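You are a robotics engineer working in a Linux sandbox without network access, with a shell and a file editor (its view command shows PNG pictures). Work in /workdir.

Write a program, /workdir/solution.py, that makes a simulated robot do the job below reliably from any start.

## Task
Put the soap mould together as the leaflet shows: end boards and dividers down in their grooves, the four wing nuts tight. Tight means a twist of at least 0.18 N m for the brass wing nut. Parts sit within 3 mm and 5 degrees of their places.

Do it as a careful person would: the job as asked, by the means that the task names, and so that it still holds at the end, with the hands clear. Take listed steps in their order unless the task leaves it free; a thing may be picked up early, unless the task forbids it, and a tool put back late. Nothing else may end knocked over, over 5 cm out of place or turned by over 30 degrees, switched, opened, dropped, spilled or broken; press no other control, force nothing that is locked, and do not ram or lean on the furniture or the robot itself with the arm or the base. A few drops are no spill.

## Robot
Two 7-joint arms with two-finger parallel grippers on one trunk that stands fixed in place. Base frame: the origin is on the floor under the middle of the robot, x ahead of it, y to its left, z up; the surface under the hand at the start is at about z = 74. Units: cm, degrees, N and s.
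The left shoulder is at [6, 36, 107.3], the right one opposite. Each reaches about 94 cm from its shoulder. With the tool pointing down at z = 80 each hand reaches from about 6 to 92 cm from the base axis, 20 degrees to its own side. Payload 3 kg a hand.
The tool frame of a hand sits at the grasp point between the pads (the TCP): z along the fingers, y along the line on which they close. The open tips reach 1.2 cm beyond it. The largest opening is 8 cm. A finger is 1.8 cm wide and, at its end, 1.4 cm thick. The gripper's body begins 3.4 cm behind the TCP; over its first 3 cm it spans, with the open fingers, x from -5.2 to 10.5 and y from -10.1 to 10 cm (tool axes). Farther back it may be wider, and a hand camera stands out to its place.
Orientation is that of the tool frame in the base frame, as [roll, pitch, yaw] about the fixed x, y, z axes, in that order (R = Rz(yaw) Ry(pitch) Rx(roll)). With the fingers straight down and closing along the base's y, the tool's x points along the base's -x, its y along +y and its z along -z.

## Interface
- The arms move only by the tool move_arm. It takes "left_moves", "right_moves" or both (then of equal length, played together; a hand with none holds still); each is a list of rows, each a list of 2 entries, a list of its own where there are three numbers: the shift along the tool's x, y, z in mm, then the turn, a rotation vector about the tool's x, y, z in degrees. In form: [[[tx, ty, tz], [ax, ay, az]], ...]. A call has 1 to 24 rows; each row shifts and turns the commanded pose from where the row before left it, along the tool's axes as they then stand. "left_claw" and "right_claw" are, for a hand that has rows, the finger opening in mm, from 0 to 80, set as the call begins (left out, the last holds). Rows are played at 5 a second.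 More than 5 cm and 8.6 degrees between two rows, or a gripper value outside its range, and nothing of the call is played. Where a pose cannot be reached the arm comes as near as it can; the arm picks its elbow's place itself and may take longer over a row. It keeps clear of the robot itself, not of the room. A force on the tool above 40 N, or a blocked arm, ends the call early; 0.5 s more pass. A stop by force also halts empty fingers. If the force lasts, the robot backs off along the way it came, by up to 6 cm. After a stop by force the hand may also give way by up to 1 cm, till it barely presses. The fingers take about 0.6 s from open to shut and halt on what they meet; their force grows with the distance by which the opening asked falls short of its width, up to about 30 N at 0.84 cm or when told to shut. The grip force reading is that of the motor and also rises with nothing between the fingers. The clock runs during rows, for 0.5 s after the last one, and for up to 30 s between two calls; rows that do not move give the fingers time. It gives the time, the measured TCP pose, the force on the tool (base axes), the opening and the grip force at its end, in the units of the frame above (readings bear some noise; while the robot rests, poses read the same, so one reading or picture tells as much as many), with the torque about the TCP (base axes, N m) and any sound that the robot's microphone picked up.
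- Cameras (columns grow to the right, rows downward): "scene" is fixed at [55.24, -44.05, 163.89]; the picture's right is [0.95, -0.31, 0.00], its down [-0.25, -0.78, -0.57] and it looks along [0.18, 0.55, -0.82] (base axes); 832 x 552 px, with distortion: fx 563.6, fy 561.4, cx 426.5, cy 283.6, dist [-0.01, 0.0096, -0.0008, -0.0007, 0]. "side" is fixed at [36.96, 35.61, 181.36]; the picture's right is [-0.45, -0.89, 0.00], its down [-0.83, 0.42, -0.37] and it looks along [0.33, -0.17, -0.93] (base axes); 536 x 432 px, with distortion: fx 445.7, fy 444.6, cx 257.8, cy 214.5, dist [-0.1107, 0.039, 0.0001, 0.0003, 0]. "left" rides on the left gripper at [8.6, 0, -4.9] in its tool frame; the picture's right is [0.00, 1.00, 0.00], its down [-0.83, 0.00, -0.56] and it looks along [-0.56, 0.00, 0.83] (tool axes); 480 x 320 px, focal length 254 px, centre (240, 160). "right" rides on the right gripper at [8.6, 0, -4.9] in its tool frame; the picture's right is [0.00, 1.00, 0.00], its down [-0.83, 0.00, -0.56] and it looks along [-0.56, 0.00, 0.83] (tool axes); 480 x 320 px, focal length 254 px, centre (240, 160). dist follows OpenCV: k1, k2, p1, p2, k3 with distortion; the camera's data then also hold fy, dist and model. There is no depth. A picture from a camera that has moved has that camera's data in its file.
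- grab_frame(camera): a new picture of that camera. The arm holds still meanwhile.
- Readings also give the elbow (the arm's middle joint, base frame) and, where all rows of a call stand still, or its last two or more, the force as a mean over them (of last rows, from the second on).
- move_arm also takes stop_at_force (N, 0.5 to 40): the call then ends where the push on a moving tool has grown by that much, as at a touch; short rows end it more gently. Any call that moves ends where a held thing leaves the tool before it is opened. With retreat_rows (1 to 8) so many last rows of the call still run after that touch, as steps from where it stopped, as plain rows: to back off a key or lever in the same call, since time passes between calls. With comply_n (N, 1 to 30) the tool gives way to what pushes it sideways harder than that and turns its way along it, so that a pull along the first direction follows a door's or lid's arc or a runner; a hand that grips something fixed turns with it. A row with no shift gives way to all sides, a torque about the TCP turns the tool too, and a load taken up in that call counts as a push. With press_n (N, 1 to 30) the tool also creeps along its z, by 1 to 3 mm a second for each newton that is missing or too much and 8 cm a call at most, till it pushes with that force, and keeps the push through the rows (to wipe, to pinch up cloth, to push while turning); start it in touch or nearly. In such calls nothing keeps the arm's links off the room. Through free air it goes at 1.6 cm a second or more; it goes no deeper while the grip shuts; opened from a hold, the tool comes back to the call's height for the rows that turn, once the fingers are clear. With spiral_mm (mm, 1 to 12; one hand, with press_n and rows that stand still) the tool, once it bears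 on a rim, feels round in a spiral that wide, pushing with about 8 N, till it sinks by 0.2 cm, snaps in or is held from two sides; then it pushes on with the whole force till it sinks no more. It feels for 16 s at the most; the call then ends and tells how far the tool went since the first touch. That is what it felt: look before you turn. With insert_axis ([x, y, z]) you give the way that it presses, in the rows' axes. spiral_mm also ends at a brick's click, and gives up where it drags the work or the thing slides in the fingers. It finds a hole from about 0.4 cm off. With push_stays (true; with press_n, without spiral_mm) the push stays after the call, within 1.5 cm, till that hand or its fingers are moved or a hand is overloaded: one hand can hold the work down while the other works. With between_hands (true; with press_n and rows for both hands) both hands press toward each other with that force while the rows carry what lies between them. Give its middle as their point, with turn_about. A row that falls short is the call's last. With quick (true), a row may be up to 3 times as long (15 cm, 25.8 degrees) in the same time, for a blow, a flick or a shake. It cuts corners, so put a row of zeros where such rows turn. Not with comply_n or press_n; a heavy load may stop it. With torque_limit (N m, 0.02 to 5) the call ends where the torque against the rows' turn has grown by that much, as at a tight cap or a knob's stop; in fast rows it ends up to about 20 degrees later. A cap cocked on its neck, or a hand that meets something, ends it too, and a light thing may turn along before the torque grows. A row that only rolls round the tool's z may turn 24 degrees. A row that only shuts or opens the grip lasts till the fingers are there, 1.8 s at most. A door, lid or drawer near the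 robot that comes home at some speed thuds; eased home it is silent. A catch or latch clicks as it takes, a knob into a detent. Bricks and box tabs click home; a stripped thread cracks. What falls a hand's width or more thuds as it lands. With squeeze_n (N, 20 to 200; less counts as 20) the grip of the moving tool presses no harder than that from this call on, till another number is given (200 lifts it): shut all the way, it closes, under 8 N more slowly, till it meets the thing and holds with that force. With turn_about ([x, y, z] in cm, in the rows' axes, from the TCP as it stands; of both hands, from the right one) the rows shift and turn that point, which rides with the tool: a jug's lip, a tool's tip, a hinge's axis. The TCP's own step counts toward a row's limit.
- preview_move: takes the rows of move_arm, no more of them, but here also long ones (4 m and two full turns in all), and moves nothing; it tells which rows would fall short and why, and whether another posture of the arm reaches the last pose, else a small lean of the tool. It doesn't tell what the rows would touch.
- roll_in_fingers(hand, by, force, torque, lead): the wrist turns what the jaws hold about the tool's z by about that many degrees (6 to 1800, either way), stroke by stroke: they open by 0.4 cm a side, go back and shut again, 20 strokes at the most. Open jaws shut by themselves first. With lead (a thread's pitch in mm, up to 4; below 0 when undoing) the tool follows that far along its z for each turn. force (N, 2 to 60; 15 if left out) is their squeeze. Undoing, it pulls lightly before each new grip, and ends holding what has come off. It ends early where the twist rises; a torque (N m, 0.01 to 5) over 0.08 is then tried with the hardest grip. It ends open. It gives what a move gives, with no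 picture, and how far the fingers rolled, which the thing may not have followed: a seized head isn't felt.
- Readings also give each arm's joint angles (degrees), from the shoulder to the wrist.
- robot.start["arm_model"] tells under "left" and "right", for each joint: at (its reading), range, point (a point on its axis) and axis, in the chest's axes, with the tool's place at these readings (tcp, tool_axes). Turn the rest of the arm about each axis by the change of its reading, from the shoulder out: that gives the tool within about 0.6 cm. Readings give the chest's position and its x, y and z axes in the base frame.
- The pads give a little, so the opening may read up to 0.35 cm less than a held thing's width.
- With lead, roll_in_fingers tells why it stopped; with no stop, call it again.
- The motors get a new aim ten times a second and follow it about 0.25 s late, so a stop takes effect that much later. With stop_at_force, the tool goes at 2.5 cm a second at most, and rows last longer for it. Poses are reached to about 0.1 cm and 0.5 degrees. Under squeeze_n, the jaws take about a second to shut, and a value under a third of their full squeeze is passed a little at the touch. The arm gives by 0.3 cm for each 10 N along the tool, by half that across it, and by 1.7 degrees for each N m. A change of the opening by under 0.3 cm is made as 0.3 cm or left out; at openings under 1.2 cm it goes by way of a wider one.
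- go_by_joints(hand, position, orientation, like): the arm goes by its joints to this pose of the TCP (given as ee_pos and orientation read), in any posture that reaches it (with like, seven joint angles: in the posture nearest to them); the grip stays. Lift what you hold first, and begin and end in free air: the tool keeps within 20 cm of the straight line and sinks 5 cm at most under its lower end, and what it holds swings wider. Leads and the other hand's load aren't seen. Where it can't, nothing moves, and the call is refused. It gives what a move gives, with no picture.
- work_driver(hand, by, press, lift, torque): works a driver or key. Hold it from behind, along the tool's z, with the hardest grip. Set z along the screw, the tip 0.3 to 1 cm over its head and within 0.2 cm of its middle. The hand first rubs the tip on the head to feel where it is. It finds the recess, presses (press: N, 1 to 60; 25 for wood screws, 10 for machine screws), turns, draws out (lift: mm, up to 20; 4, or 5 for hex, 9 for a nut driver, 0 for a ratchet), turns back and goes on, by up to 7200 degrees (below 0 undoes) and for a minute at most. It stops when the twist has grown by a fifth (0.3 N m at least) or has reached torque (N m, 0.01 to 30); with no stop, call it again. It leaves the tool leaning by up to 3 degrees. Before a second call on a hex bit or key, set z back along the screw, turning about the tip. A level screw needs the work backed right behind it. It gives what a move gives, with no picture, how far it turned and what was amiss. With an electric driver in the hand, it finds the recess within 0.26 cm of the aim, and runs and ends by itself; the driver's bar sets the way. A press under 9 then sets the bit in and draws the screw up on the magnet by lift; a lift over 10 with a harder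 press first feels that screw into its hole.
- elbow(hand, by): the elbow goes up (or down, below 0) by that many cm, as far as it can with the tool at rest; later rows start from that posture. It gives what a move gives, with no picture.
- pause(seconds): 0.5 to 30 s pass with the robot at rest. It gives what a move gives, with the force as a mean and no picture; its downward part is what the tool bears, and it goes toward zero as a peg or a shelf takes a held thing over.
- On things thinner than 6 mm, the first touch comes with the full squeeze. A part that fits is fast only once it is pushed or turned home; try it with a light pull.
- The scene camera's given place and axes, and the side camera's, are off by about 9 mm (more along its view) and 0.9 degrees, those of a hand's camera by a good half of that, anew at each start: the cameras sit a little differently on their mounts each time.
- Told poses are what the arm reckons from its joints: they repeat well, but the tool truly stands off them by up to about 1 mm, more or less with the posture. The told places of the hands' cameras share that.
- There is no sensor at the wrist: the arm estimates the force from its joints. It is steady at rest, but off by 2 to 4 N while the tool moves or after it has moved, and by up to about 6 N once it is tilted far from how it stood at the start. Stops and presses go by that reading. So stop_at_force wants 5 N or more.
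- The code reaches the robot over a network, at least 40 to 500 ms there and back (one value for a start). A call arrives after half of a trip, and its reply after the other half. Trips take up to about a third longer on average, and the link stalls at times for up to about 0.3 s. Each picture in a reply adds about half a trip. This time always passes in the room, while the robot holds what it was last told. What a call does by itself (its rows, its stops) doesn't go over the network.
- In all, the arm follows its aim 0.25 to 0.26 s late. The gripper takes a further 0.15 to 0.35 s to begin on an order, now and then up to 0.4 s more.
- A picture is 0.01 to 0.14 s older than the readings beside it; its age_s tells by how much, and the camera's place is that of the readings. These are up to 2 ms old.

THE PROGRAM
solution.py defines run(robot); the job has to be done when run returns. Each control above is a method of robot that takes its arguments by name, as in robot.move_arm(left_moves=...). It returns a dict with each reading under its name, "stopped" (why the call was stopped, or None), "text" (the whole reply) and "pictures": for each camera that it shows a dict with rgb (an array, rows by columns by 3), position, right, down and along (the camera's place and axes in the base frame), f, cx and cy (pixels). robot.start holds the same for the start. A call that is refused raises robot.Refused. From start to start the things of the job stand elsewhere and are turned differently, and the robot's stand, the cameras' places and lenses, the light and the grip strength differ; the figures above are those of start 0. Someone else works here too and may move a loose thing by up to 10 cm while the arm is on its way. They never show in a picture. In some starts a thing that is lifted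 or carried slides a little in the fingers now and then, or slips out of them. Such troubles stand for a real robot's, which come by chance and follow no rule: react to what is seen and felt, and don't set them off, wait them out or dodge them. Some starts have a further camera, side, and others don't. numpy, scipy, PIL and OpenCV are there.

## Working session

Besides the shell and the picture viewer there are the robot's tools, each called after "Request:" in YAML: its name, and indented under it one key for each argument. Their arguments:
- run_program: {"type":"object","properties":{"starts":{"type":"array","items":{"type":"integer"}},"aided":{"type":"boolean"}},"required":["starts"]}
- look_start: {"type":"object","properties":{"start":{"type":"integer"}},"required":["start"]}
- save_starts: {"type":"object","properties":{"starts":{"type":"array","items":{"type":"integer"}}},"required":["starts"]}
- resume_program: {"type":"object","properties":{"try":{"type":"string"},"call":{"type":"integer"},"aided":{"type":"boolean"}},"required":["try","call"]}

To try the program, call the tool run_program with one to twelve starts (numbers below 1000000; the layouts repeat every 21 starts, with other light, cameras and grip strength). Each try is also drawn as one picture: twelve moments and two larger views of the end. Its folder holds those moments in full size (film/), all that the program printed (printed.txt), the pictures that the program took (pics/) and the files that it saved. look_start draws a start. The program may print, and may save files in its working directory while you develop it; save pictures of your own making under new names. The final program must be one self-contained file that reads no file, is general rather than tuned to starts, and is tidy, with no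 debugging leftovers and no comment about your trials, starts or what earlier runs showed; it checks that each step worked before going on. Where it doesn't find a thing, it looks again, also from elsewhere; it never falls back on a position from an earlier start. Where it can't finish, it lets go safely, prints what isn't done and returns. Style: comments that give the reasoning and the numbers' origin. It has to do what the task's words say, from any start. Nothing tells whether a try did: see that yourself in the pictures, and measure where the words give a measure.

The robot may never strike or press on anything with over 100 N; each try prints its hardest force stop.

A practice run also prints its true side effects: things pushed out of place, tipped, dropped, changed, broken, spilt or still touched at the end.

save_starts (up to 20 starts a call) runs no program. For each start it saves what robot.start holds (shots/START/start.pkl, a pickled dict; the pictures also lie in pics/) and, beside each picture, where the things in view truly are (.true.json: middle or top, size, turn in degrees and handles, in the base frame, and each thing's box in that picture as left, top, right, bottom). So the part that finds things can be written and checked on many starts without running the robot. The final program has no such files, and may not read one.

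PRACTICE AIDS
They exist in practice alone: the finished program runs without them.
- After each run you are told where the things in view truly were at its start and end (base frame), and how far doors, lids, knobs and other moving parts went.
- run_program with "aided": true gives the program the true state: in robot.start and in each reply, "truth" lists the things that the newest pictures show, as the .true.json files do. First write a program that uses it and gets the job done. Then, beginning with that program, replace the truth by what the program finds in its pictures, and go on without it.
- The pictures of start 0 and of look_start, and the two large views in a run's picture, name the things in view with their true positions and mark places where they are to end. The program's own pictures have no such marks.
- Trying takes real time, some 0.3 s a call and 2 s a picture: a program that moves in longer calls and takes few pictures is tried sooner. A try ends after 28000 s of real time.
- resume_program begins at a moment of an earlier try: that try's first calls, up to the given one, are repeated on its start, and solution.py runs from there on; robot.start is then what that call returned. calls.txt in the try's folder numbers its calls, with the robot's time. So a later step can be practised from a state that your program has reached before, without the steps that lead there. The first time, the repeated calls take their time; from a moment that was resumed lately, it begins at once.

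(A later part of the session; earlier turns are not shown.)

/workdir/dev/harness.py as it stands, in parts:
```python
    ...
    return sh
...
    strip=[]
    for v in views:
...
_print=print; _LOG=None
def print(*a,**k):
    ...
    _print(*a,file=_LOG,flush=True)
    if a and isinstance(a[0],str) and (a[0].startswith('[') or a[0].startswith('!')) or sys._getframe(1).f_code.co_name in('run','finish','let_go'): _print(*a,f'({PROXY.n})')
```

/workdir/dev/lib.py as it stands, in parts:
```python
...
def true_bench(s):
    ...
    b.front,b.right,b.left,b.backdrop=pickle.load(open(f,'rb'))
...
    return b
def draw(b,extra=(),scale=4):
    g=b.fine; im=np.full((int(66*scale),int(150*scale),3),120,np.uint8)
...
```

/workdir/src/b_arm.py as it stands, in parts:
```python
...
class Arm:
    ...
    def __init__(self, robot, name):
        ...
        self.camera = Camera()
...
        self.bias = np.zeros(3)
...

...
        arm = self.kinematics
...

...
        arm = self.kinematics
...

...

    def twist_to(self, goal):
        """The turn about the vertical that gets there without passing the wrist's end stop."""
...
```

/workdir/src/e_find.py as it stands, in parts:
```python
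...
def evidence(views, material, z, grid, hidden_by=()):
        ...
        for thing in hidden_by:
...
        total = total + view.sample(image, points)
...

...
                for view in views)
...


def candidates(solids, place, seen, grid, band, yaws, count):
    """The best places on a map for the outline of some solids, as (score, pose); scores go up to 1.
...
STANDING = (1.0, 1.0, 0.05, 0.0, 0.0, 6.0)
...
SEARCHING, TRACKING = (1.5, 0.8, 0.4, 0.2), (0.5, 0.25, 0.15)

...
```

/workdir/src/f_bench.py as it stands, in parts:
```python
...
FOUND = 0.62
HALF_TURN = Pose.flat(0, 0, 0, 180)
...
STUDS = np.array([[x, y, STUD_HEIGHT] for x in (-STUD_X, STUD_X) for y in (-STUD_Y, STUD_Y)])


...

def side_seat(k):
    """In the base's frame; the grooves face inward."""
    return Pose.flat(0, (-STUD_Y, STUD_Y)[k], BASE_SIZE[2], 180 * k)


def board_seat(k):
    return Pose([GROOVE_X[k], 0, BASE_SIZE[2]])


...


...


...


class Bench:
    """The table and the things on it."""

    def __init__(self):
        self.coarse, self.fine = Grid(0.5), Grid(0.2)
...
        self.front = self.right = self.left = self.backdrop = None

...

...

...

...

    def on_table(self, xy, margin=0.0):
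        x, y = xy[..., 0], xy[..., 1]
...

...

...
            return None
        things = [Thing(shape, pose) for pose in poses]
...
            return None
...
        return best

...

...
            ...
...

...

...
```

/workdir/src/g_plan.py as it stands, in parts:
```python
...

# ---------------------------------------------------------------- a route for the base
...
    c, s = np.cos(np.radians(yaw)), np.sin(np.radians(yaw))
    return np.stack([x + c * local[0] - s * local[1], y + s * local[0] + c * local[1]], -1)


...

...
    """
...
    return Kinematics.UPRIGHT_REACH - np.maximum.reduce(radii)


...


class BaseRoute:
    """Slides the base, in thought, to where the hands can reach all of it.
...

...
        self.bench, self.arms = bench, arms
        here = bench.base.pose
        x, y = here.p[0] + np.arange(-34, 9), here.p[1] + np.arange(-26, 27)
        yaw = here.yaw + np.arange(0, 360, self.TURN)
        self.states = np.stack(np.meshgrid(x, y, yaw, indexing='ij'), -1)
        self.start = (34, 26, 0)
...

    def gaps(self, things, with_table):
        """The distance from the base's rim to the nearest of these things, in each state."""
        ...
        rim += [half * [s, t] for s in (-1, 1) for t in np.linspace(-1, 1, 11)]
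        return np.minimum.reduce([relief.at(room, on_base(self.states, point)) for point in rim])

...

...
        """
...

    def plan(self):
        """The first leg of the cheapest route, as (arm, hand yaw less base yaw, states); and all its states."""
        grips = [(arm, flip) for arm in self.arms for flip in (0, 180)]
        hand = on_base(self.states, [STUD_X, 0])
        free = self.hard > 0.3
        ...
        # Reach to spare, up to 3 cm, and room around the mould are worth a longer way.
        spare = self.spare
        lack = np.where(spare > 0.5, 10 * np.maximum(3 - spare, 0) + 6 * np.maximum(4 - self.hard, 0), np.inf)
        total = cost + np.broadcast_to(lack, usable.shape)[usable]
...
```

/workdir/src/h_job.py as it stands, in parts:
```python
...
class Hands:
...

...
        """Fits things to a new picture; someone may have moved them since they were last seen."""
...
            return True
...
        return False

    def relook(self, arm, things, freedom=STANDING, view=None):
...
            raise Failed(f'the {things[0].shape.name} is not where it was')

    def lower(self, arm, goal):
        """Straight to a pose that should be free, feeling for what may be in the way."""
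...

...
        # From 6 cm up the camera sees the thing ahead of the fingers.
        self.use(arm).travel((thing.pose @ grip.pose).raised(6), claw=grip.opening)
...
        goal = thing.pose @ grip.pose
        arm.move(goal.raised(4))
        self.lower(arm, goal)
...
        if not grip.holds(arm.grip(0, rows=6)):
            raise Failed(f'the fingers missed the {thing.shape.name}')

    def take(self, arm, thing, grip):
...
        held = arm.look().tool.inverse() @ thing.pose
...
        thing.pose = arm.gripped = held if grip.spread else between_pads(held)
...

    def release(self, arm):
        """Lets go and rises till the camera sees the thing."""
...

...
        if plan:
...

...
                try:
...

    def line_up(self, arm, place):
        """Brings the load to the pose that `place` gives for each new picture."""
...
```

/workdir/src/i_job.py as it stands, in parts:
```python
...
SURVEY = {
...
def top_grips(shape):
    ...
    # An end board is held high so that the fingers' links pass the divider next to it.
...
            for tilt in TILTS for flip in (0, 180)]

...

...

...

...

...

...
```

Request:
resume_program:
  try: "runs/024_start20"
  call: 139

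```text
start 20: the program ran to its end; ended at 475 s after 116 calls; force stops 0; side effects: none; picture: runs/028_start20/film.png
truly, at the start (base frame, cm): mould base middle [73.9, -5.5, 77.8], turned 6.0 degrees; mould side middle [75.5, 34.1, 76.6], turned 0.0 degrees; mould side middle [71.2, 51.2, 76.6], turned -104.0 degrees; end board middle [70.3, -24.2, 77.4], turned -92.0 degrees; mould divider middle [70.1, -28.2, 78.3], turned -92.0 degrees; mould divider middle [70.0, -32.2, 78.3], turned -92.0 degrees; mould divider middle [69.9, -36.2, 78.3], turned -92.0 degrees; mould divider middle [69.8, -40.2, 78.3], turned -92.0 degrees; end board middle [69.7, -44.2, 77.4], turned -92.0 degrees; brass wing nut middle [84.0, 16.8, 74.6], turned 160.0 degrees; brass wing nut middle [88.0, 25.4, 74.6], turned -31.0 degrees; brass wing nut middle [88.0, 8.2, 74.6], turned -41.0 degrees; brass wing nut middle [79.8, 28.3, 74.6], turned 35.0 degrees; slotted block middle [70.0, -34.2, 75.2], turned -92.0 degrees
truly, at the end (base frame, cm): mould base middle [64.2, -3.8, 77.8], turned -83.0 degrees; mould side middle [59.5, -4.4, 78.4], turned -83.0 degrees; mould side middle [68.9, -3.2, 78.4], turned 97.0 degrees; end board middle [70.3, -24.2, 77.4], turned -92.0 degrees; mould divider middle [70.1, -28.2, 78.3], turned -92.0 degrees; mould divider middle [70.0, -32.2, 78.3], turned -92.0 degrees; mould divider middle [69.9, -36.2, 78.3], turned -92.0 degrees; mould divider middle [69.8, -40.2, 78.3], turned -92.0 degrees; end board middle [69.7, -44.2, 77.4], turned -92.0 degrees; brass wing nut middle [84.0, 16.8, 74.6], turned 160.0 degrees; brass wing nut middle [88.0, 25.4, 74.6], turned -31.0 degrees; brass wing nut middle [88.0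, 8.2, 74.6], turned -41.0 degrees; brass wing nut middle [58.0, 8.4, 82.0], turned -150.0 degrees; slotted block middle [70.0, -34.2, 75.2], turned -92.0 degrees
! pressed [58.05  8.52 83.59] [58.15  8.5  83.34] [-2.7  0.4  4.9] [ 0.2  -0.06 -0.03]
! turned [58.03  8.51 83.43] [58.08  8.6  83.24] [-2.4 -3.4  5. ] [ 0.08 -0.02 -0.06]
! stroke 0 1.44 [58.03  8.52 82.41] [-1.1 -1.4 -0.1] -0.04 0.01 None
! stroke 1 1.44 [58.03  8.52 82.4 ] [-0.1 -2.5 -1.2] 0.0 0.01 None
! stroke 2 1.44 [58.02  8.52 82.41] [-0.7 -1.3 -1.7] 0.0 -0.04 None
! stroke 3 1.44 [58.    8.47 82.4 ] [-1.3 -0.6 -0.3] -0.11 -0.04 None
! stroke 4 1.44 [57.97  8.51 82.39] [ 0.3 -1.2  0.2] -0.1 -0.16 None
! stroke 5 1.44 [57.99  8.51 82.45] [-0.8 -0.2 -0.3] -0.14 -0.13 None
! stroke 6 1.44 [57.97  8.5  82.4 ] [-0.4 -1.1 -0.4] -0.07 -0.11 None
! stroke 7 1.41 [58.    8.53 82.4 ] [-0.9 -1.4 -0.2] -0.08 -0.07 None
! at 28 -122.4 -121.9 0.35 1.29 [-0.9 -0.1  1.9]
! at 29 -128.4 -127.8 0.44 1.29 [-0.1 -0.7  1.7]
! at 30 -134.4 -133.7 0.52 1.33 [ 0.8 -1.   0.8]
! at 31 -140.4 -139.4 0.64 1.33 [-0.5 -1.3  2.7]
! at 32 -146.4 -145.2 0.67 1.37 [ 0.3 -1.9  1.6]
! at 33 -152.4 -151.1 0.84 1.37 [-0.1 -0.9  2.4]
! at 34 -158.4 -157.0 0.84 1.41 [-0.8 -1.6  1.9]
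! at 36 -170.4 -168.7 0.87 1.44 [-2.1 -1.1  3.8]
! at 37 -176.4 -176.1 0.22 1.33 [-1.1 -1.5  2.3]
! at 38 177.6 179.1 0.99 1.44 [ 0.1 -1.8  1.7]
! 8 [-0.11 -0.16 -0.13 -0.04 -0.14 -0.14 -0.19 -0.18 -0.17 -0.07 -0.05 -0.05 -0.03 -0.1  -0.05 -0.06 -0.16 -0.14 -0.02 -0.09 -0.08 -0.08 -0.05 -0.07 -0.1   0.01  0.14  0.14  0.35  0.44  0.52  0.64  0.67
  0.84  0.84  0.15  0.87  0.22  0.99]
! open [-1.2 -0.8  0. ] -0.17
Traceback (most recent call last):
  File "solution.py", line 1495, in run
    job.screw_on(job.left,nut,k); checkpoint(job)
    ~~~~~~~~~~~~^^^^^^^^^^^^^^^^
  File "solution.py", line 1416, in screw_on
    self.relook(arm, [nut], (0.1, 0.1, 0.3, 0, 0, 10))
    ~~~~~~~~~~~^^^^^^^^^^^^^^^^^^^^^^^^^^^^^^^^^^^^^^^
  File "solution.py", line 1120, in relook
    raise Failed(f'the {things[0].shape.name} is not where it was')
<run_path>.Failed: the wing nut is not where it was
```

```bash
cd /workdir
python3 - <<'EOF'
s=open('/workdir/src/f_bench.py').read()
a=s.index("    def search(self")
s=s[:a]+'''    def places(self, views, material, z, shape, place, yaws, count):
        """Where a shape may be, going by where its material shows at height z."""
        grid = self.coarse if shape.high[0] > 10 else self.fine
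        seen = evidence(views, material, z, grid, self.scene())
        # A side may stand out over the table's edge by a little.
        seen = np.where(self.on_table(grid.xy, -3.0 if shape is SIDE else 0.0), seen, np.float32(0))
        found = candidates(shape.corners, place, seen, grid, 1.0 if shape is NUT else 1.5, yaws, count)
        return [pose for score, pose in found if score > 0.25]

    def add(self, shape, poses, views, freedom=STANDING, reaches=SEARCHING, others=()):
        """Takes the guess that fits the views best as a new thing, if any fits and one is missing."""
        if not self.missing(shape):
            return None
        things = [Thing(shape, pose) for pose in poses]
        shares = [fit([thing], views, self.scene() + list(others), freedom, reaches) for thing in things]
        best = things[np.argmax(shares)]
        print('  add', shape.name, best.middle, np.round(shares, 2))
        if max(shares) < FOUND or any(np.linalg.norm(t.middle - best.middle) < 1.5 for t in self.things):
            return None
        self.things.append(best)
        return best

    def locate_base(self, views, last):
        """The base's pose, the same way round as its last one, and the seats that have a side on them."""
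        def guesses():
            yield from [last] if last else []
            for z in (TABLE + 1, RIM - 2):
                yield from self.places(views, 'filled', z, BASE, standing, np.arange(0, 180, 2), 3)
        for pose in guesses():
            if last and abs(wrap(pose.yaw - last.yaw)) > 90:
                pose = pose @ HALF_TURN
            choices = ([], [0], [1], [0, 1]) if last else ([],)
            groups = [[Thing(BASE, pose)] + [Thing(SIDE, pose @ side_seat(k)) for k in seats] for seats in choices]
            shares = [fit(group, views, self.things, reaches=SEARCHING) for group in groups]
            print('  base', pose.p, np.round(shares, 2))
            if max(shares) > FOUND:
                return groups[np.argmax(shares)][0].pose, choices[np.argmax(shares)]
        raise Failed('the base was not found')

    def follow_mould(self, views, holder):
        """Finds the mould again while a hand holds a part."""
        known, last = self.things, self.base.pose
        self.things = [thing for thing in known if thing.holder == holder]
        try:
            pose, _ = self.locate_base(views, last)
        finally:
            self.things = known
        for thing in self.mould():
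            thing.pose = pose @ last.inverse() @ thing.pose

    def find_block(self, views, last):
        """The light tops of its boards give it away; with few of them left, its own outline does."""
        def boards(pose):
            return [Thing(shape, pose @ slot(k)) for k, shape in enumerate(BOARDS)]

        def guesses():
            yield from [last] if last else []
            seen = evidence(views, 'board top', TABLE + SLOT_FLOOR + END_SIZE[2], self.fine, self.scene())
            seen[~self.on_table(self.fine.xy)] = 0
            solids = [board.solids()[0] for board in boards(Pose())]
            yield from (pose for _, pose in candidates(solids, standing, seen, self.fine, 1.5, np.arange(0, 180, 3), 3))
            yield from self.places(views, 'filled', TABLE + 1.5, BLOCK, standing, np.arange(0, 180, 2), 5)
        for pose in guesses():
            if block := self.add(BLOCK, [pose], views, others=boards(pose)):
                every = boards(block.pose)
                for board in every:
                    self.add(board.shape, [board.pose], views, IN_SLOT, SEARCHING[1:],
                             [b for b in every if b is not board and not self.at(b.pose)])
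                return

    def find_seated(self, views, shape, seats):
        """Parts of this shape in their seats, given in the base's frame by their numbers."""
        for k, poses in seats.items():
            thing = self.add(shape, [self.base.pose @ pose for pose in poses], views, SEATED, SEARCHING[2:])
            if thing and self.sits(thing, k):
                thing.seat = k

    def sits(self, thing, k):
        """Whether a part is down in that seat; the task allows 3 mm. A nut need only be on its stud."""
        place = self.base.pose.inverse() @ thing.pose
        if thing.shape is NUT:
            return np.linalg.norm(place.p[:2] - STUDS[k, :2]) < 0.4 and place.lean < 8
        seat = side_seat(k) if thing.shape is SIDE else board_seat(k)
        return np.linalg.norm(place.p - seat.p) < 0.28 and place.lean < 2.5

    def find_all(self, views):
        """Works out afresh where every part is, whatever has happened to it."""
        last_base, last_block = (thing and thing.pose for thing in (self.base, self.block))
        known, self.things = self.things, []
        if self.front is None:
            self.find_table(views)
        try:
            pose, seats = self.locate_base(views, last_base)
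        except Failed:
            self.things = known
            raise
        self.things.append(Thing(BASE, pose))
        self.find_seated(views, SIDE, {k: [side_seat(k)] for k in seats})
        if len(self.mould()) == 3:
            for shape in (DIVIDER, END):
                self.find_seated(views, shape, {k: [board_seat(k)] for k in range(6) if BOARDS[k] is shape})
            brass = [coverage(views, 'brass', pose(stud + circle_points(0.6))) for stud in STUDS]
            print('  brass', brass)
            self.find_seated(views, NUT, {k: nut_seats(k) for k in range(4) if brass[k] > 0.2})
        self.find_block(views, last_block)
        if self.missing(SIDE):
            for pose in self.places(views, 'beech top', TABLE + SIDE_SIZE[2], SIDE, standing, np.arange(0, 180, 1.5), 4):
                self.add(SIDE, [pose, pose @ HALF_TURN], views)
        for place, z in ((lying_nut, 0.5), (standing, 1.2)):
            if self.missing(NUT):
                for pose in self.places(views, 'brass', TABLE + z, NUT, place, np.arange(0, 360, 12), 8):
                    self.add(NUT, [pose], views)
'''
a=s.index("class Bench:"); b=s.index("    def on_table")
s=s[:a]+'''def side_seat(k):
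    """In the base's frame; the grooves face inward."""
    return Pose.flat(0, (-STUD_Y, STUD_Y)[k], BASE_SIZE[2], 180 * k)


def board_seat(k):
    return Pose([GROOVE_X[k], 0, BASE_SIZE[2]])


def nut_seats(k):
    """A nut may point any way on its stud, and be up to 7 mm short of the rim."""
    return [Pose.flat(*STUDS[k, :2], RIM - TABLE + 0.2, yaw) for yaw in range(0, 180, 15)]


def slot(k):
    return Pose([SLOT_X[k], 0, SLOT_FLOOR])


def circle_points(radius):
    return np.insert(circle(0, 0, radius), 2, 0, axis=1)


class Bench:
    """The table and the things on it."""

    def __init__(self):
        self.coarse, self.fine = Grid(0.5), Grid(0.2)
        self.things = []
        self.front = self.right = self.left = self.backdrop = None

    def all(self, shape):
        return [thing for thing in self.things if thing.shape is shape]

    def loose(self, shape):
        return [thing for thing in self.all(shape) if thing.seat is None]

    def seated(self, shape):
        return {thing.seat: thing for thing in self.all(shape) if thing.seat is not None}

    def missing(self, shape):
        return PARTS[shape] - len(self.all(shape))

    def at(self, pose):
        return any(np.linalg.norm(thing.pose.p - pose.p) < 1.5 for thing in self.things)

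    @property
    def base(self):
        return next(iter(self.all(BASE)), None)

    @property
    def block(self):
        return next(iter(self.all(BLOCK)), None)

    def scene(self, holder=None):
        return [t for t in self.things if t.holder in (None, holder)]

    def mould(self):
        """The base and what has been put on it."""
        return [self.base] + [t for t in self.things if t.seat is not None]

'''+s[b:]
s=s.replace("HALF_TURN = Pose.flat(0, 0, 0, 180)\n","""HALF_TURN = Pose.flat(0, 0, 0, 180)
PARTS = {BASE: 1, BLOCK: 1, SIDE: 2, END: 2, DIVIDER: 4, NUT: 4}
STUDS = np.array([[x, y, STUD_HEIGHT] for x in (-STUD_X, STUD_X) for y in (-STUD_Y, STUD_Y)])
""")
open('/workdir/src/f_bench.py','w').write(s)

def sub(p,a,b,n=1):
    s=open(p).read(); assert a in s,(p,a); open(p,'w').write(s.replace(a,b,n))
sub('/workdir/src/e_find.py',"SEARCHING, TRACKING","SEATED = (0.2, 0.2, 0.3, 0.5, 0.5, 3.0)\nIN_SLOT = (0.5, 0.5, 0.05, 0.5, 0.5, 2.0)\nSEARCHING, TRACKING")
sub('/workdir/src/e_find.py',"def candidates(",'''def coverage(views, material, points):
    """The share of these points at which the views show that material."""
    total = sum(view.sample(view.materials[..., [MATERIALS.index(material), -1]], points[None]).sum((0, 1))
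                for view in views)
    return total[0] / (total[1] + 0.1)


def candidates(''')
sub('/workdir/src/e_find.py',"""            for corners in thing.solids():
                cv2.fillConvexPoly(image, cv2.convexHull(np.round(view.project(corners)).astype(np.int32)), (0, 0))""",
"""            for corners in thing.shape.corners:
                pixels = view.project(thing.seen_from(view)(corners))
                cv2.fillConvexPoly(image, cv2.convexHull(np.round(pixels).astype(np.int32)), (0, 0))""")
s=open('/workdir/src/g_plan.py').read()
a=s.index("# ---------------------------------------------------------------- places in the mould"); b=s.index("# ---------------------------------------------------------------- a route for the base")
s=s[:a]+s[b:]
a=s.index("    def __init__(self, bench, arms, obstacles, nuts):"); b=s.index("    def gaps(")
s=s[:a]+'''    def __init__(self, bench, arms):
        self.bench, self.arms = bench, arms
        here = bench.base.pose
        x, y = here.p[0] + np.arange(-34, 9), here.p[1] + np.arange(-26, 27)
        yaw = here.yaw + np.arange(0, 360, self.TURN)
        self.states = np.stack(np.meshgrid(x, y, yaw, indexing='ij'), -1)
        self.start = (34, 26, 0)
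        nuts = bench.loose(NUT)
        self.hard = self.gaps([t for t in bench.things if t not in bench.mould() + nuts], True)
        self.soft = self.gaps(nuts, False)
        self.spare = spare_reach(self.states, arms)

'''+s[b:]
a=s.index("    def spare_reach(self)"); b=s.index("    def plan(")
s=s[:a]+'''    def pulled(self, handle, shift):
        """The states that the base goes through when it is dragged by one point, and their index.

        It turns like a trailer; its feet rub at about 13.5 cm from its middle.
        """
        state, path = self.states[self.start].copy(), []
        for _ in range(8):
            arm = on_base(state, handle) - state[:2]
            angle = (arm[0] * shift[1] - arm[1] * shift[0]) / 8 / (13.5 ** 2 + arm @ arm)
            state = state + [*(shift / 8 + angle * arm[::-1] * [1, -1]), np.degrees(angle)]
            path.append(state)
        steps = np.round((np.array(path) - self.states[self.start]) / [1, 1, self.TURN]).astype(int)
        return np.array(path), tuple((steps + self.start).T)

'''+s[b:]
s=s.replace("self.place(point)","on_base(self.states, point)").replace("self.place([STUD_X, 0])","on_base(self.states, [STUD_X, 0])")
s=s.replace("        spare = self.spare_reach()\n","        spare = self.spare\n")
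s=s.replace("class BaseRoute:",'''def on_base(states, local):
    """Where a point of the base lies when the base has this x, y and yaw."""
    x, y, yaw = np.moveaxis(np.asarray(states), -1, 0)
    c, s = np.cos(np.radians(yaw)), np.sin(np.radians(yaw))
    return np.stack([x + c * local[0] - s * local[1], y + s * local[0] + c * local[1]], -1)


def spare_reach(states, arms):
    """By how much upright hands reach the farthest of the places in the mould.

    Either hand may do a nut; the sides stand on the left and the boards on the right.
    """
    left, right = (arm.kinematics for arm in arms)
    radii = [np.minimum(left.radius(on_base(states, stud)), right.radius(on_base(states, stud))) for stud in STUDS]
    radii += [left.radius(on_base(states, side_seat(k).p)) for k in (0, 1)]
    radii += [right.radius(on_base(states, board_seat(k).p)) for k in (0, 5)]
    return Kinematics.UPRIGHT_REACH - np.maximum.reduce(radii)


def base_distance(states, xy):
    """How near the base comes to each of the places xy, over all these states."""
    local = np.array([standing(*state).inverse()(np.c_[xy, np.zeros(len(xy))])[:, :2] for state in states])
    return np.linalg.norm(np.maximum(np.abs(local) - np.array(BASE_SIZE[:2]) / 2, 0), axis=-1).min(0)


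class BaseRoute:''')
open('/workdir/src/g_plan.py','w').write(s)

s=open('/workdir/src/i_job.py').read()
a=s.index("class Job(Hands):")
s=s[:a].replace("NUT_UPRIGHT_GRIPS = [Grip(Pose([0, 0, 1.8], down(yaw)), NUT_SPAN, 0.5) for yaw in (90, -90)]\n","").replace(
"""    depth, yaw, play = {SIDE: (0.7, 0, 0.6), END: (0.2, 90, 0.35), DIVIDER: (0.6, 90, 0.6)}[shape]
    return [Grip(Pose([0, 0, shape.high[2] - depth], down(yaw + flip, tilt)), 2 * shape.high[:2].min(), play)
""","""    depth, yaw, width, play = {SIDE: (0.7, 0, SIDE_SIZE[1], 0.6), END: (0.2, 90, END_SIZE[0], 0.35),
                               DIVIDER: (0.6, 90, DIVIDER_SIZE[0], 0.6), NUT: (0.25, 90, NUT_SPAN, 0.5)}[shape]
    return [Grip(Pose([0, 0, shape.high[2] - depth], down(yaw + flip, tilt)), width, play)
""")+'''class Job(Hands):
    def __init__(self, robot):
        super().__init__(robot)
        self.tight = set()

    def survey(self):
        views = []
        for arm in self.arms[::-1]:
            self.use(arm)
            own = []
            for x, y, z, yaw, tilt in SURVEY[arm.name]:
                arm.travel(Pose([x, y, z], down(yaw, tilt)), claw=8.0)
                own.append(arm.look())
            if not arm.camera.seated and arm.camera.calibrate(own) < 100:
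                raise Failed(f'the {arm.name} camera could not be calibrated')
            views += own
        self.bench.find_all(views)
        self.tight &= set(self.bench.seated(NUT))

    def left_to_do(self):
        counts = [(PARTS[shape] - len(self.bench.seated(shape)), f'{shape.name}(s) not in place') for shape in (SIDE, END, DIVIDER)]
        return [f'{count} {what}' for count, what in counts + [(4 - len(self.tight), 'wing nut(s) not tight')] if count]

    def work(self):
        """The leaflet's steps in their order."""
        self.bring_base_near()
        self.mount_sides()
        self.insert_boards(END)
        self.insert_boards(DIVIDER)
        self.fit_nuts()

    def need(self, shape):
        loose = self.bench.loose(shape)
        if not loose:
            raise Failed(f'a {shape.name} was not found')
        return loose

    # ------------------------------------------------------------ the base
    def bring_base_near(self):
        """The nuts can be turned only where the fingers reach them pointing straight down."""
        bench = self.bench
        bare = len(bench.mould()) == 1
        for _ in range(12):
            here = bench.base.pose
            if spare_reach([*here.p[:2], here.yaw], self.arms) > (0.3 if bare else -0.5):
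                return
            route = BaseRoute(bench, self.arms)
            plan = bare and route.plan()
            if not plan:
                self.pull_base(route)
            elif not self.clear_way(plan[1]):
                self.steer_base(*plan[0])
        raise Failed('the base could not be brought within reach')

    def clear_way(self, states):
        """Puts aside a nut that the base would run into; False if there is none that a hand can take."""
        for nut in self.bench.loose(NUT):
            if base_distance(states, nut.middle[None, :2])[0] < 2.6 and self.move_nut(nut, self.arms, states):
                return True
        return False

    def steer_base(self, arm, flip, states):
        base = self.bench.base
        end = HALF_TURN if abs(wrap(states[0, 2] - base.pose.yaw)) > 90 else Pose()
        grip = end @ Pose([STUD_X, 0, STUD_HEIGHT - 0.3], down(flip))
        self.use(arm).travel((base.pose @ grip).raised(8), claw=5.0)
        self.relook(arm, [base])
        arm.move((base.pose @ grip).raised(2.5))
        self.lower(arm, base.pose @ grip)
        # The fingers meet the studs at 5.8 cm; spread in one go, they would knock against them.
        for opening in (6.0, 6.6, 7.3, 8.0):
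            arm.grip(opening, rows=2)
        for first in range(1, len(states), 5):
            if arm.opening > 7.4:
                break
            arrived = arm.play([standing(*state) @ end @ grip for state in states[first:first + 5]])
            led = arm.pose @ grip.inverse()
            base.pose = standing(*led.p[:2], led.yaw)
            if not (arrived and self.sees(arm, [base])) or (np.array(base.pose.gap(led)) > [1.0, 4.0]).any():
                break
        arm.grip(5.0)
        arm.move(arm.aim.raised(8), step=2.5)
        self.relook(arm, [base])

    def pull_base(self, route):
        """Drags the base 5 cm by a bare stud or by a side, where no hand can steer it."""
        bench, base = self.bench, self.bench.base
        sides = bench.seated(SIDE)
        handles = [Grip(side_seat(k) @ grip.pose, grip.width, 0.4) for k in sides for grip in top_grips(SIDE)]
        handles += [Grip(Pose(stud - 0.3 * UP, down(yaw, tilt)), 2 * STUD_RADIUS, 0.7)
                    for tilt in (0, 15, 30) for yaw in range(0, 360, 30) for stud in STUDS if int(stud[1] > 0) not in sides]
        relief, choices = Relief(bench, bench.mould()), []
        for arm, bearing in itertools.product(self.arms, range(0, 360, 30)):
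            shift = turn([0, 0, bearing]) @ [5.0, 0, 0]
            able = np.all([self.can_come_down(arm, relief, [(base.pose @ h.pose).shifted(by) for h in handles], 3.2)
                           for by in (0 * shift, shift)], 0)
            for handle in itertools.compress(handles, able):
                path, index = route.pulled(handle.pose.p, shift[:2])
                if route.hard[index].min() > min(0.5, route.hard[route.start] - 0.1):
                    # Nearer is better; a lean costs a little.
                    merit = (route.spare[index][-1] - 0.3 * np.linalg.norm(path[-1, :2] - [62, 0])
                             - 0.01 * np.linalg.norm(handle.pose.tool_lean) + 0.5 * min(route.soft[index].min(), 1))
                    choices.append((merit, arm, handle, shift, path))
        if not choices:
            raise Failed('no hand can move the base')
        _, arm, handle, shift, path = max(choices, key=lambda choice: choice[0])
        if self.clear_way(path):
            return
        self.close_on(arm, bench.mould(), handle)
        arm.move(arm.aim.shifted(shift), step=0.4, settle=1)
        arm.grip(handle.opening)
        arm.move(arm.aim.raised(8), step=2.5)
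        bench.place_mould(standing(*path[-1]))
        if not self.sees(arm, bench.mould()):
            self.find_mould(arm)

    def find_mould(self, arm):
        """Looks for the mould from higher up, with or without a load in the hand."""
        views, middle = [], self.bench.base.pose.p
        for swing in (-40, 0, 40):
            bearing = heading(middle - arm.kinematics.shoulder)
            # From 16 cm short of it the camera has the mould in the middle of its picture.
            place = np.clip(middle + turn([0, 0, bearing + swing]) @ [-4, 0, 0], [self.bench.front + 7, -40, 0], [70, 40, 0])
            arm.travel(Pose(place + 97 * UP, turn([0, 0, bearing + swing - arm.aim.tool_yaw]) @ arm.aim.R))
            views.append(arm.look())
        self.bench.follow_mould(views, arm.name)

    def over_mould(self, arm, seat):
        """Carries the load to a pose in the base's frame, following the mould if someone has moved it."""
        for _ in range(3):
            goal = self.bench.base.pose @ seat @ arm.load.pose.inverse()
            if not arm.kinematics.reaches([goal])[0]:
                raise Failed('the mould is out of reach')
            arm.travel(goal)
            if self.sees(arm, self.bench.mould()):
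                return
            self.find_mould(arm)
        raise Failed('the mould keeps moving')

    # ------------------------------------------------------------ sides and boards
    def mount_sides(self):
        bench = self.bench
        while free := sorted({0, 1} - set(bench.seated(SIDE))):
            loose = self.need(SIDE)
            plans = {(side, k): self.choose(side, top_grips(SIDE), [bench.base.pose @ side_seat(k)], self.arms)
                     for side in loose for k in free}

            def lean(pair):
                return np.linalg.norm(plans[pair][1].pose.tool_lean) if plans[pair] else 99
            # Which side goes where decides how far the hand has to lean.
            pairs = min((list(zip(loose, seats)) for seats in itertools.permutations(free)),
                        key=lambda pairs: sum(map(lean, pairs)))
            side, k = min(pairs, key=lean)
            if not plans[side, k]:
                self.fetch(side)
                continue
            arm, grip, _ = plans[side, k]
            self.take(arm, side, grip)
            self.insert(arm, k, side_seat(k), STUD_TOP - FLOOR, lambda view: bench.base.pose @ side_seat(k))

    def insert_boards(self, shape):
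        bench = self.bench
        while free := [k for k in range(6) if BOARDS[k] is shape and k not in bench.seated(shape)]:
            seats = [(k, board_seat(k) @ way) for k in free for way in (Pose(), HALF_TURN)]
            goals = [bench.base.pose @ seat for _, seat in seats]
            plans = [(self.choose(board, top_grips(shape), goals, self.arms[::-1]), board) for board in self.need(shape)]
            if not any(plan for plan, _ in plans):
                self.fetch(plans[0][1])
                continue
            # The board that needs most lean has the first choice of grooves.
            (arm, grip, goal), board = max((p for p in plans if p[0]), key=lambda p: np.linalg.norm(p[0][1].pose.tool_lean))
            k, seat = seats[goals.index(goal)]
            self.take(arm, board, grip)
            self.insert(arm, k, seat, SIDE_SIZE[2], lambda view: self.between_grooves(arm, view, k) @ Pose(R=seat.R))

    def fetch(self, thing):
        raise Failed(f'no hand can bring the {thing.shape.name} to its place')

    def between_grooves(self, arm, view, k):
        """Where a board belongs, from its two grooves as they stand: the sides have play on the studs."""
        ends = []
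        for seat, side in sorted(self.bench.seated(SIDE).items()):
            fit([side], [view], self.bench.scene(arm.name), (0.05, 0.05, 0.0, 0.0, 0.0, 0.15), (0.2, 0.15))
            ends.append(side.pose([GROOVE_X[k] * (1, -1)[seat], 0, 0]))
        return Pose(np.mean(ends, 0), turn([0, 0, heading(ends[1] - ends[0]) - 90]))

    def insert(self, arm, k, seat, depth, place):
        """Slides the load down its studs or grooves, which are `depth` long."""
        bench, thing = self.bench, arm.load
        self.over_mould(arm, seat.raised(depth + 2.2))

        def over_seat(view):
            self.relook(arm, bench.mould(), view=view)
            return place(view).raised(depth + 0.3)
        self.line_up(arm, over_seat)
        top = arm.aim
        # If it catches, the arm gives: 3 mm too far make 6 N.
        arm.move(top.raised(-0.65), step=0.15, settle=1)
        if arm.look().tool.p[2] > top.p[2] - 0.5:
            arm.play([arm.aim], press_n=6, spiral_mm=3, insert_axis=(-arm.aim.R[2]).tolist())
            arm.aim = arm.look().tool
            if arm.aim.p[2] > top.p[2] - 0.6:
                raise Failed(f'the {thing.shape.name} did not go in')
        arm.move(arm.aim.at_height(top.p[2] - depth - 0.45), step=0.4, settle=1, stop_at_force=10)
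        self.release(arm)
        # Let go of, it slides the rest of the way by its weight.
        thing.pose = place(arm.look())
        self.relook(arm, [thing], SEATED)
        if not bench.sits(thing, k):
            raise Failed(f'the {thing.shape.name} is not right down')
        thing.seat = k

    # ------------------------------------------------------------ nuts
    def spots(self, thing, arms, route=()):
        """Bare places on the table that one of these arms reaches with ease, those near the mould first."""
        bench = self.bench
        xy = bench.fine.xy[::10, ::10].reshape(-1, 2)
        relief = Relief(bench, [thing])
        radii = np.array([arm.kinematics.radius(xy) for arm in arms])
        xy = xy[(relief.at(relief.room, xy) > 5) & bench.on_table(xy, 7) & ((radii > 52) & (radii < 76)).any(0)]
        if len(route):
            xy = xy[base_distance(route, xy) > 6]
        return xy[np.argsort(np.linalg.norm(xy - bench.base.pose.p[:2], axis=1))]

    def move_nut(self, nut, arms, route=()):
        """Takes a nut one step nearer to standing where one of these arms can take it; False if no hand can."""
        spots, yaws = self.spots(nut, arms, route), range(0, 360, 30)
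        if nut.pose.lean < 20:
            return self.carry(nut, top_grips(NUT), [standing(*xy, yaw) for xy in spots for yaw in yaws])
        turning = lying_grip(90, NUT_PICK_TILT)
        R = turn([NUT_LYING_TILT + NUT_PICK_TILT - NUT_PLACE_TILT, 0, 0])
        if self.carry(nut, [turning], [resting(NUT, xy, turn([0, 0, yaw]) @ R) for xy in spots for yaw in yaws]):
            nut.pose = standing(*nut.pose.p[:2], nut.pose.yaw)
            return True
        # Else it is laid where that grip can be had.
        relief = Relief(self.bench, [nut])
        goals = [lying_nut(*xy, yaw) for xy in spots[:100] for yaw in yaws]
        able = [self.can_come_down(arm, relief, [goal @ turning.pose for goal in goals], turning.opening + 0.8) for arm in arms]
        grips = [lying_grip(yaw + flip, tilt) for yaw in (90, 0) for tilt in (0, 10, -10, 20, -20, 30, 40) for flip in (0, 180)]
        return self.carry(nut, grips, list(itertools.compress(goals, np.any(able, 0))))

    def fit_nuts(self):
        bench = self.bench
        for _ in range(24):
            free = [k for k in range(4) if k not in self.tight]
            if not free:
                return
            radii = {(arm, k): arm.kinematics.radius(bench.base.pose(STUDS[k])) for arm in self.arms for k in free}
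            reaching = [pair for pair in radii if radii[pair] < Kinematics.UPRIGHT_REACH + 0.6]
            if not reaching:
                raise Failed('the mould is out of reach')
            if begun := [(arm, k) for arm, k in reaching if k in bench.seated(NUT)]:
                self.screw_down(*begun[0])
                continue
            nuts = sorted(self.need(NUT), key=lambda nut: nut.pose.lean)
            ready = [(nut, arm, k, grip) for nut in nuts if nut.pose.lean < 20 for arm, k in reaching
                     for grip in top_grips(NUT)[:2]
                     if self.can_come_down(arm, Relief(bench, [nut]), [nut.pose @ grip.pose], grip.opening)[0]]
            if ready:
                nut, arm, k, grip = ready[0]
                self.take(arm, nut, grip)
                self.start_thread(arm, k)
            elif not any(self.move_nut(nut, [reaching[0][0]]) for nut in nuts):
                raise Failed('no hand can take a wing nut')
        raise Failed('the wing nuts are not all on')

    def start_thread(self, arm, k):
        """Sets the held nut on its stud and turns it, pressing lightly, till the thread has it."""
        bench, nut = self.bench, arm.load

        def over_stud(height):
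            stud = bench.base.pose(STUDS[k])
            return Pose.flat(*stud + height * UP, arm.first_yaw(stud) + (Pose(R=down(0)) @ nut.pose).yaw)

        def seen_over_stud(view):
            self.relook(arm, bench.mould(), view=view)
            return over_stud(0.3)
        for _ in range(3):
            self.over_mould(arm, bench.base.pose.inverse() @ over_stud(2.5))
            self.line_up(arm, seen_over_stud)
            # The arm gives, so 3.5 mm too far press with about 7 N.
            arm.move(arm.aim.raised(-0.65), step=0.15, settle=1)
            before = arm.look().tool.p[2]
            arm.screw(bench.base.pose(STUDS[k]), 300, sink=300 / 360 * PITCH)
            tool = arm.look().tool
            print('    sank', before - tool.p[2])
            # Five sixths of a turn draw it down by 1 mm.
            if before - tool.p[2] > 0.06:
                arm.move(arm.aim.at_height(tool.p[2]))
                self.release(arm)
                self.relook(arm, [nut], SEATED)
                if not bench.sits(nut, k):
                    raise Failed('the wing nut did not stay on its stud')
                nut.seat = k
                return
        raise Failed('the wing nut did not take the thread')

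    def screw_down(self, arm, k):
        """Turns a nut half a turn at a time till it is tight.

        The pads close on its body, so that their edges bear on the wings: held by its
        wing tips it slides out at about 0.35 N m.
        """
        bench = self.bench
        nut = bench.seated(NUT)[k]

        def grip():
            first = arm.first_yaw(nut.pose.p)
            return Pose([*nut.pose.p[:2], RIM + 1.5], down(first - (first - nut.pose.yaw) % 180))
        self.use(arm).travel(grip().raised(6), claw=NUT_SPAN + 1.2)
        self.relook(arm, bench.mould())
        self.relook(arm, [nut], SEATED)
        arm.travel(grip().raised(3))
        self.lower(arm, grip())
        firm = 0
        # The stud stands 7 mm over the rim, which makes 11 half turns.
        for _ in range(15):
            if not 0.2 < arm.grip(0, rows=5) < 1.9:
                raise Failed('the fingers missed the wing nut')
            yaw, slack = arm.pose.tool_yaw, arm.torque[2]
            # The reading wavers by 0.3 N m, and at 0.9 the mould would turn on the table.
            free = arm.screw(arm.aim.p, min(180, arm.turn_left()), torque_limit=0.42)
            twist, turned = arm.torque[2] - slack, (yaw - arm.pose.tool_yaw) % 360
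            print('    twist', twist, turned, free)
            arm.grip(NUT_SPAN + 1.2)
            # It is tight when a second go meets the same twist at once.
            firm = 0 if twist < 0.3 else firm + 1 if turned < 70 else 1
            if firm == 2:
                break
            # Under load the wings lag 15 degrees behind the pads.
            arm.roll(-15 * bool(firm) - 180 * (arm.turn_left() < 110))
        arm.move(arm.aim.raised(7), step=2.0)
        nut.pose = Pose.flat(*nut.pose.p[:2], RIM, arm.aim.tool_yaw + 15)
        self.relook(arm, [nut], (0.2, 0.2, 0.3, 0.5, 0.5, 15.0))
        if firm < 2 or nut.pose.p[2] > RIM + 0.3:
            raise Failed('the wing nut did not come tight')
        self.tight.add(k)


def run(robot):
    job = Job(robot)
    job.finish()
'''
s=s.replace('''    def left_to_do(self):''','''    def finish(self):
        """Looks and works in turn till a look finds nothing left to do."""
        idle, best = 0, None
        while idle < 5:
            try:
                self.survey()
                if not self.left_to_do():
                    break
                self.work()
            except Failed as reason:
                print(f'Looking again: {reason}.')
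                self.let_go()
            done = len(self.bench.mould()) + len(self.tight)
            idle, best = (0, done) if best is None or done > best else (idle + 1, best)
        for arm in self.arms:
            arm.park()
        print('Not done: ' + ', '.join(self.left_to_do()) + '.' if self.left_to_do() else 'The mould is together.')

    def left_to_do(self):''')
open('/workdir/src/i_job.py','w').write(s)

sub('/workdir/src/f_bench.py',"""        for thing in self.mould():
            thing.pose = pose @ last.inverse() @ thing.pose
""","""        self.place_mould(pose)

    def place_mould(self, pose):
        change = pose @ self.base.pose.inverse()
        for thing in self.mould():
            thing.pose = change @ thing.pose
""")
sub('/workdir/src/b_arm.py',"    def twist_to(self",'''    def first_yaw(self, p):
        """The yaw, over p, from which the wrist has its whole range left for tightening."""
        arm = self.kinematics
        return heading(p - arm.shoulder) + max(arm.spin * arm.low[6], arm.spin * arm.high[6]) - 4

    def turn_left(self):
        """How much farther the wrist can turn the tightening way."""
        arm = self.kinematics
        return arm.spin * self.joints[6] - min(arm.spin * arm.low[6], arm.spin * arm.high[6])

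    def screw(self, axis, angle, sink=0.0, **options):
        """Clockwise about the vertical through a point."""
        count = int(np.ceil(angle / 8))
        return self.play([Pose(axis - sink * t * UP, turn([0, 0, -angle * t])) @ self.aim.shifted(-axis)
                          for t in np.arange(1, count + 1) / count], **options)

    def twist_to(self''')
s=open('/workdir/src/h_job.py').read()
a=s.index("    def relook(self"); b=s.index("    def lower(self")
s=s[:a]+'''    def sees(self, arm, things, freedom=STANDING, view=None):
        """Fits things to a new picture; someone may have moved them since they were last seen."""
        poses = [thing.pose for thing in things]
        if fit(things, [view or arm.look()], self.bench.scene(arm.name), freedom, SEARCHING[1:]) > FOUND:
            return True
        for thing, pose in zip(things, poses):
            thing.pose = pose
        return False

    def relook(self, arm, things, freedom=STANDING, view=None):
        if not self.sees(arm, things, freedom, view):
            raise Failed(f'the {things[0].shape.name} is not where it was')

'''+s[b:]
a=s.index("    def take(self"); b=s.index("    def release(self")
s=s[:a]+'''    def close_on(self, arm, things, grip):
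        """Grips the first of some things that stand together."""
        thing = things[0]
        # From 6 cm up the camera sees the thing ahead of the fingers.
        self.use(arm).travel((thing.pose @ grip.pose).raised(6), claw=grip.opening)
        self.relook(arm, things)
        goal = thing.pose @ grip.pose
        arm.move(goal.raised(4))
        self.lower(arm, goal)
        arm.hold = grip
        if not grip.holds(arm.grip(0, rows=6)):
            raise Failed(f'the fingers missed the {thing.shape.name}')

    def take(self, arm, thing, grip):
        self.close_on(arm, [thing], grip)
        held = arm.look().tool.inverse() @ thing.pose
        arm.load, arm.origin = thing, thing.pose
        thing.pose = arm.gripped = held if grip.spread else between_pads(held)
        thing.holder = arm.name

'''+s[b:]
s=s.replace('''    def line_up(self''','''    def carry(self, thing, grips, goals):
        """Moves a thing to the first of these places on the table that it can get to; False if none."""
        plan = self.choose(thing, grips, goals, self.arms)
        if plan:
            self.take(plan[0], thing, plan[1])
            self.put_down(plan[0], plan[2])
        return bool(plan)

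    def let_go(self):
        """After a mishap: what is still held goes back where it came from, and the hands rise clear."""
        for arm in self.arms:
            arm.aim = arm.look().tool
            if arm.load and arm.hold.holds(arm.opening):
                goal = arm.origin @ arm.load.pose.inverse()
                try:
                    arm.travel(goal.raised(2.5))
                    arm.move(goal, step=0.3, settle=1, stop_at_force=8)
                except Failed as reason:
                    print(f'Letting go here: {reason}.')
            if arm.load:
                arm.load.holder, arm.load.pose, arm.load = None, arm.origin, None
            if arm.aim.p[2] < SKYLINE + 8:
                arm.grip(arm.hold.opening if arm.hold else 5.0)
                arm.move(arm.aim.at_height(SKYLINE + 9), step=1.5)

    def line_up(self''')
open('/workdir/src/h_job.py','w').write(s)
sub('/workdir/src/b_arm.py',"self.load = self.hold = self.gripped = None","self.load = self.hold = self.gripped = self.origin = None")
sub('/workdir/dev/harness.py',"_print=print;","""_find_all=Bench.find_all
def find_all(self,views):
    strip=[]
    for v in views:
        v2=object.__new__(View); v2.__dict__={k:x for k,x in v.__dict__.items() if k not in('colours','materials','clear','dbg')}; strip.append(v2)
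    dump((strip,self),f'survey_{PROXY.n}.pkl'); t0=time.process_time()
    try: _find_all(self,views)
    finally: print(f'survey {PROXY.n} took {time.process_time()-t0:.1f}',[(t.shape.name,t.seat,t.middle.round(1).tolist()) for t in self.things])
Bench.find_all=find_all
def _wrap(name):
    f=getattr(Job,name)
    def g(self,*a,**k):
        print(f'== {name} {PROXY.n} t={PROXY.clock}',[x.shape.name if isinstance(x,Thing) else x.name if isinstance(x,(Arm,Shape)) else x for x in a if isinstance(x,(Thing,Arm,int,Shape))])
        if name in('mount_sides','insert_boards','fit_nuts','survey') and PROXY.n>5: dump((self,PROXY.n),f'state_{PROXY.n}.pkl')
        return f(self,*a,**k)
    setattr(Job,name,g)
for _n in 'survey steer_base pull_base find_mould mount_sides insert_boards fit_nuts take insert move_nut start_thread screw_down let_go'.split(): _wrap(_n)
_print=print;""")
sub('/workdir/dev/harness.py',"in('run',): _print(*a)","in('run','finish','let_go'): _print(*a,f'({PROXY.n})')")
EOF
cat > dev/x2.py <<'EOF'
def run(robot):
    job=begin(robot)
    try: job.finish()
    except Exception: print(traceback.format_exc()[-500:])
EOF
dev/build.sh dev/x2.py; python3 -m pyflakes solution.py 2>/dev/null | head
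python3 - <<'EOF'
s=open('/workdir/dev/lib.py').read()
a=s.index("    t=true_things(s); b.base"); b=s.index("    return b\n")
s=s[:a]+"    b.things=true_things(s)\n"+s[b:]
open('/workdir/dev/lib.py','w').write(s)
EOF
cat > dev/t_det.py <<'EOF'
from lib import *
import io,contextlib
for s in STARTS[int(sys.argv[1])::2]:
    v=sviews(s); b=Bench(); t0=time.time()
    with contextlib.redirect_stdout(io.StringIO()) as o: b.find_all(v)
    T=true_things(s); err=[min([np.linalg.norm(x.middle-t.middle) for x in b.all(t.shape)]+[99]) for t in T]
    print(s,len(b.things),round(max(err),2),round(time.time()-t0,1))
    if max(err)>.3: print(o.getvalue())
EOF
cd dev; (python3 t_det.py 0 > /tmp/a.txt 2>&1 & python3 t_det.py 1 > /tmp/b.txt 2>&1; wait); cat /tmp/a.txt /tmp/b.txt | tr '\n' ';' | cut -c1-2500
```

```text
0 14 0.18 4.7;2 14 0.21 4.3;4 14 0.14 4.7;6 14 0.16 4.6;8 14 0.2 4.6;10 14 0.17 4.6;12 14 0.13 5.0;14 14 0.11 4.8;16 14 0.1 5.2;18 14 0.2 4.9;20 14 0.21 5.0;222 14 0.11 5.3;1 14 0.19 4.9;3 14 0.16 4.4;5 14 0.18 4.5;7 14 0.17 4.8;9 14 0.13 4.8;11 14 0.2 5.0;13 14 0.19 5.0;15 14 0.12 5.1;17 14 0.2 5.3;19 14 0.22 4.7;121 14 0.15 5.2;323 14 0.3 4.6;
```

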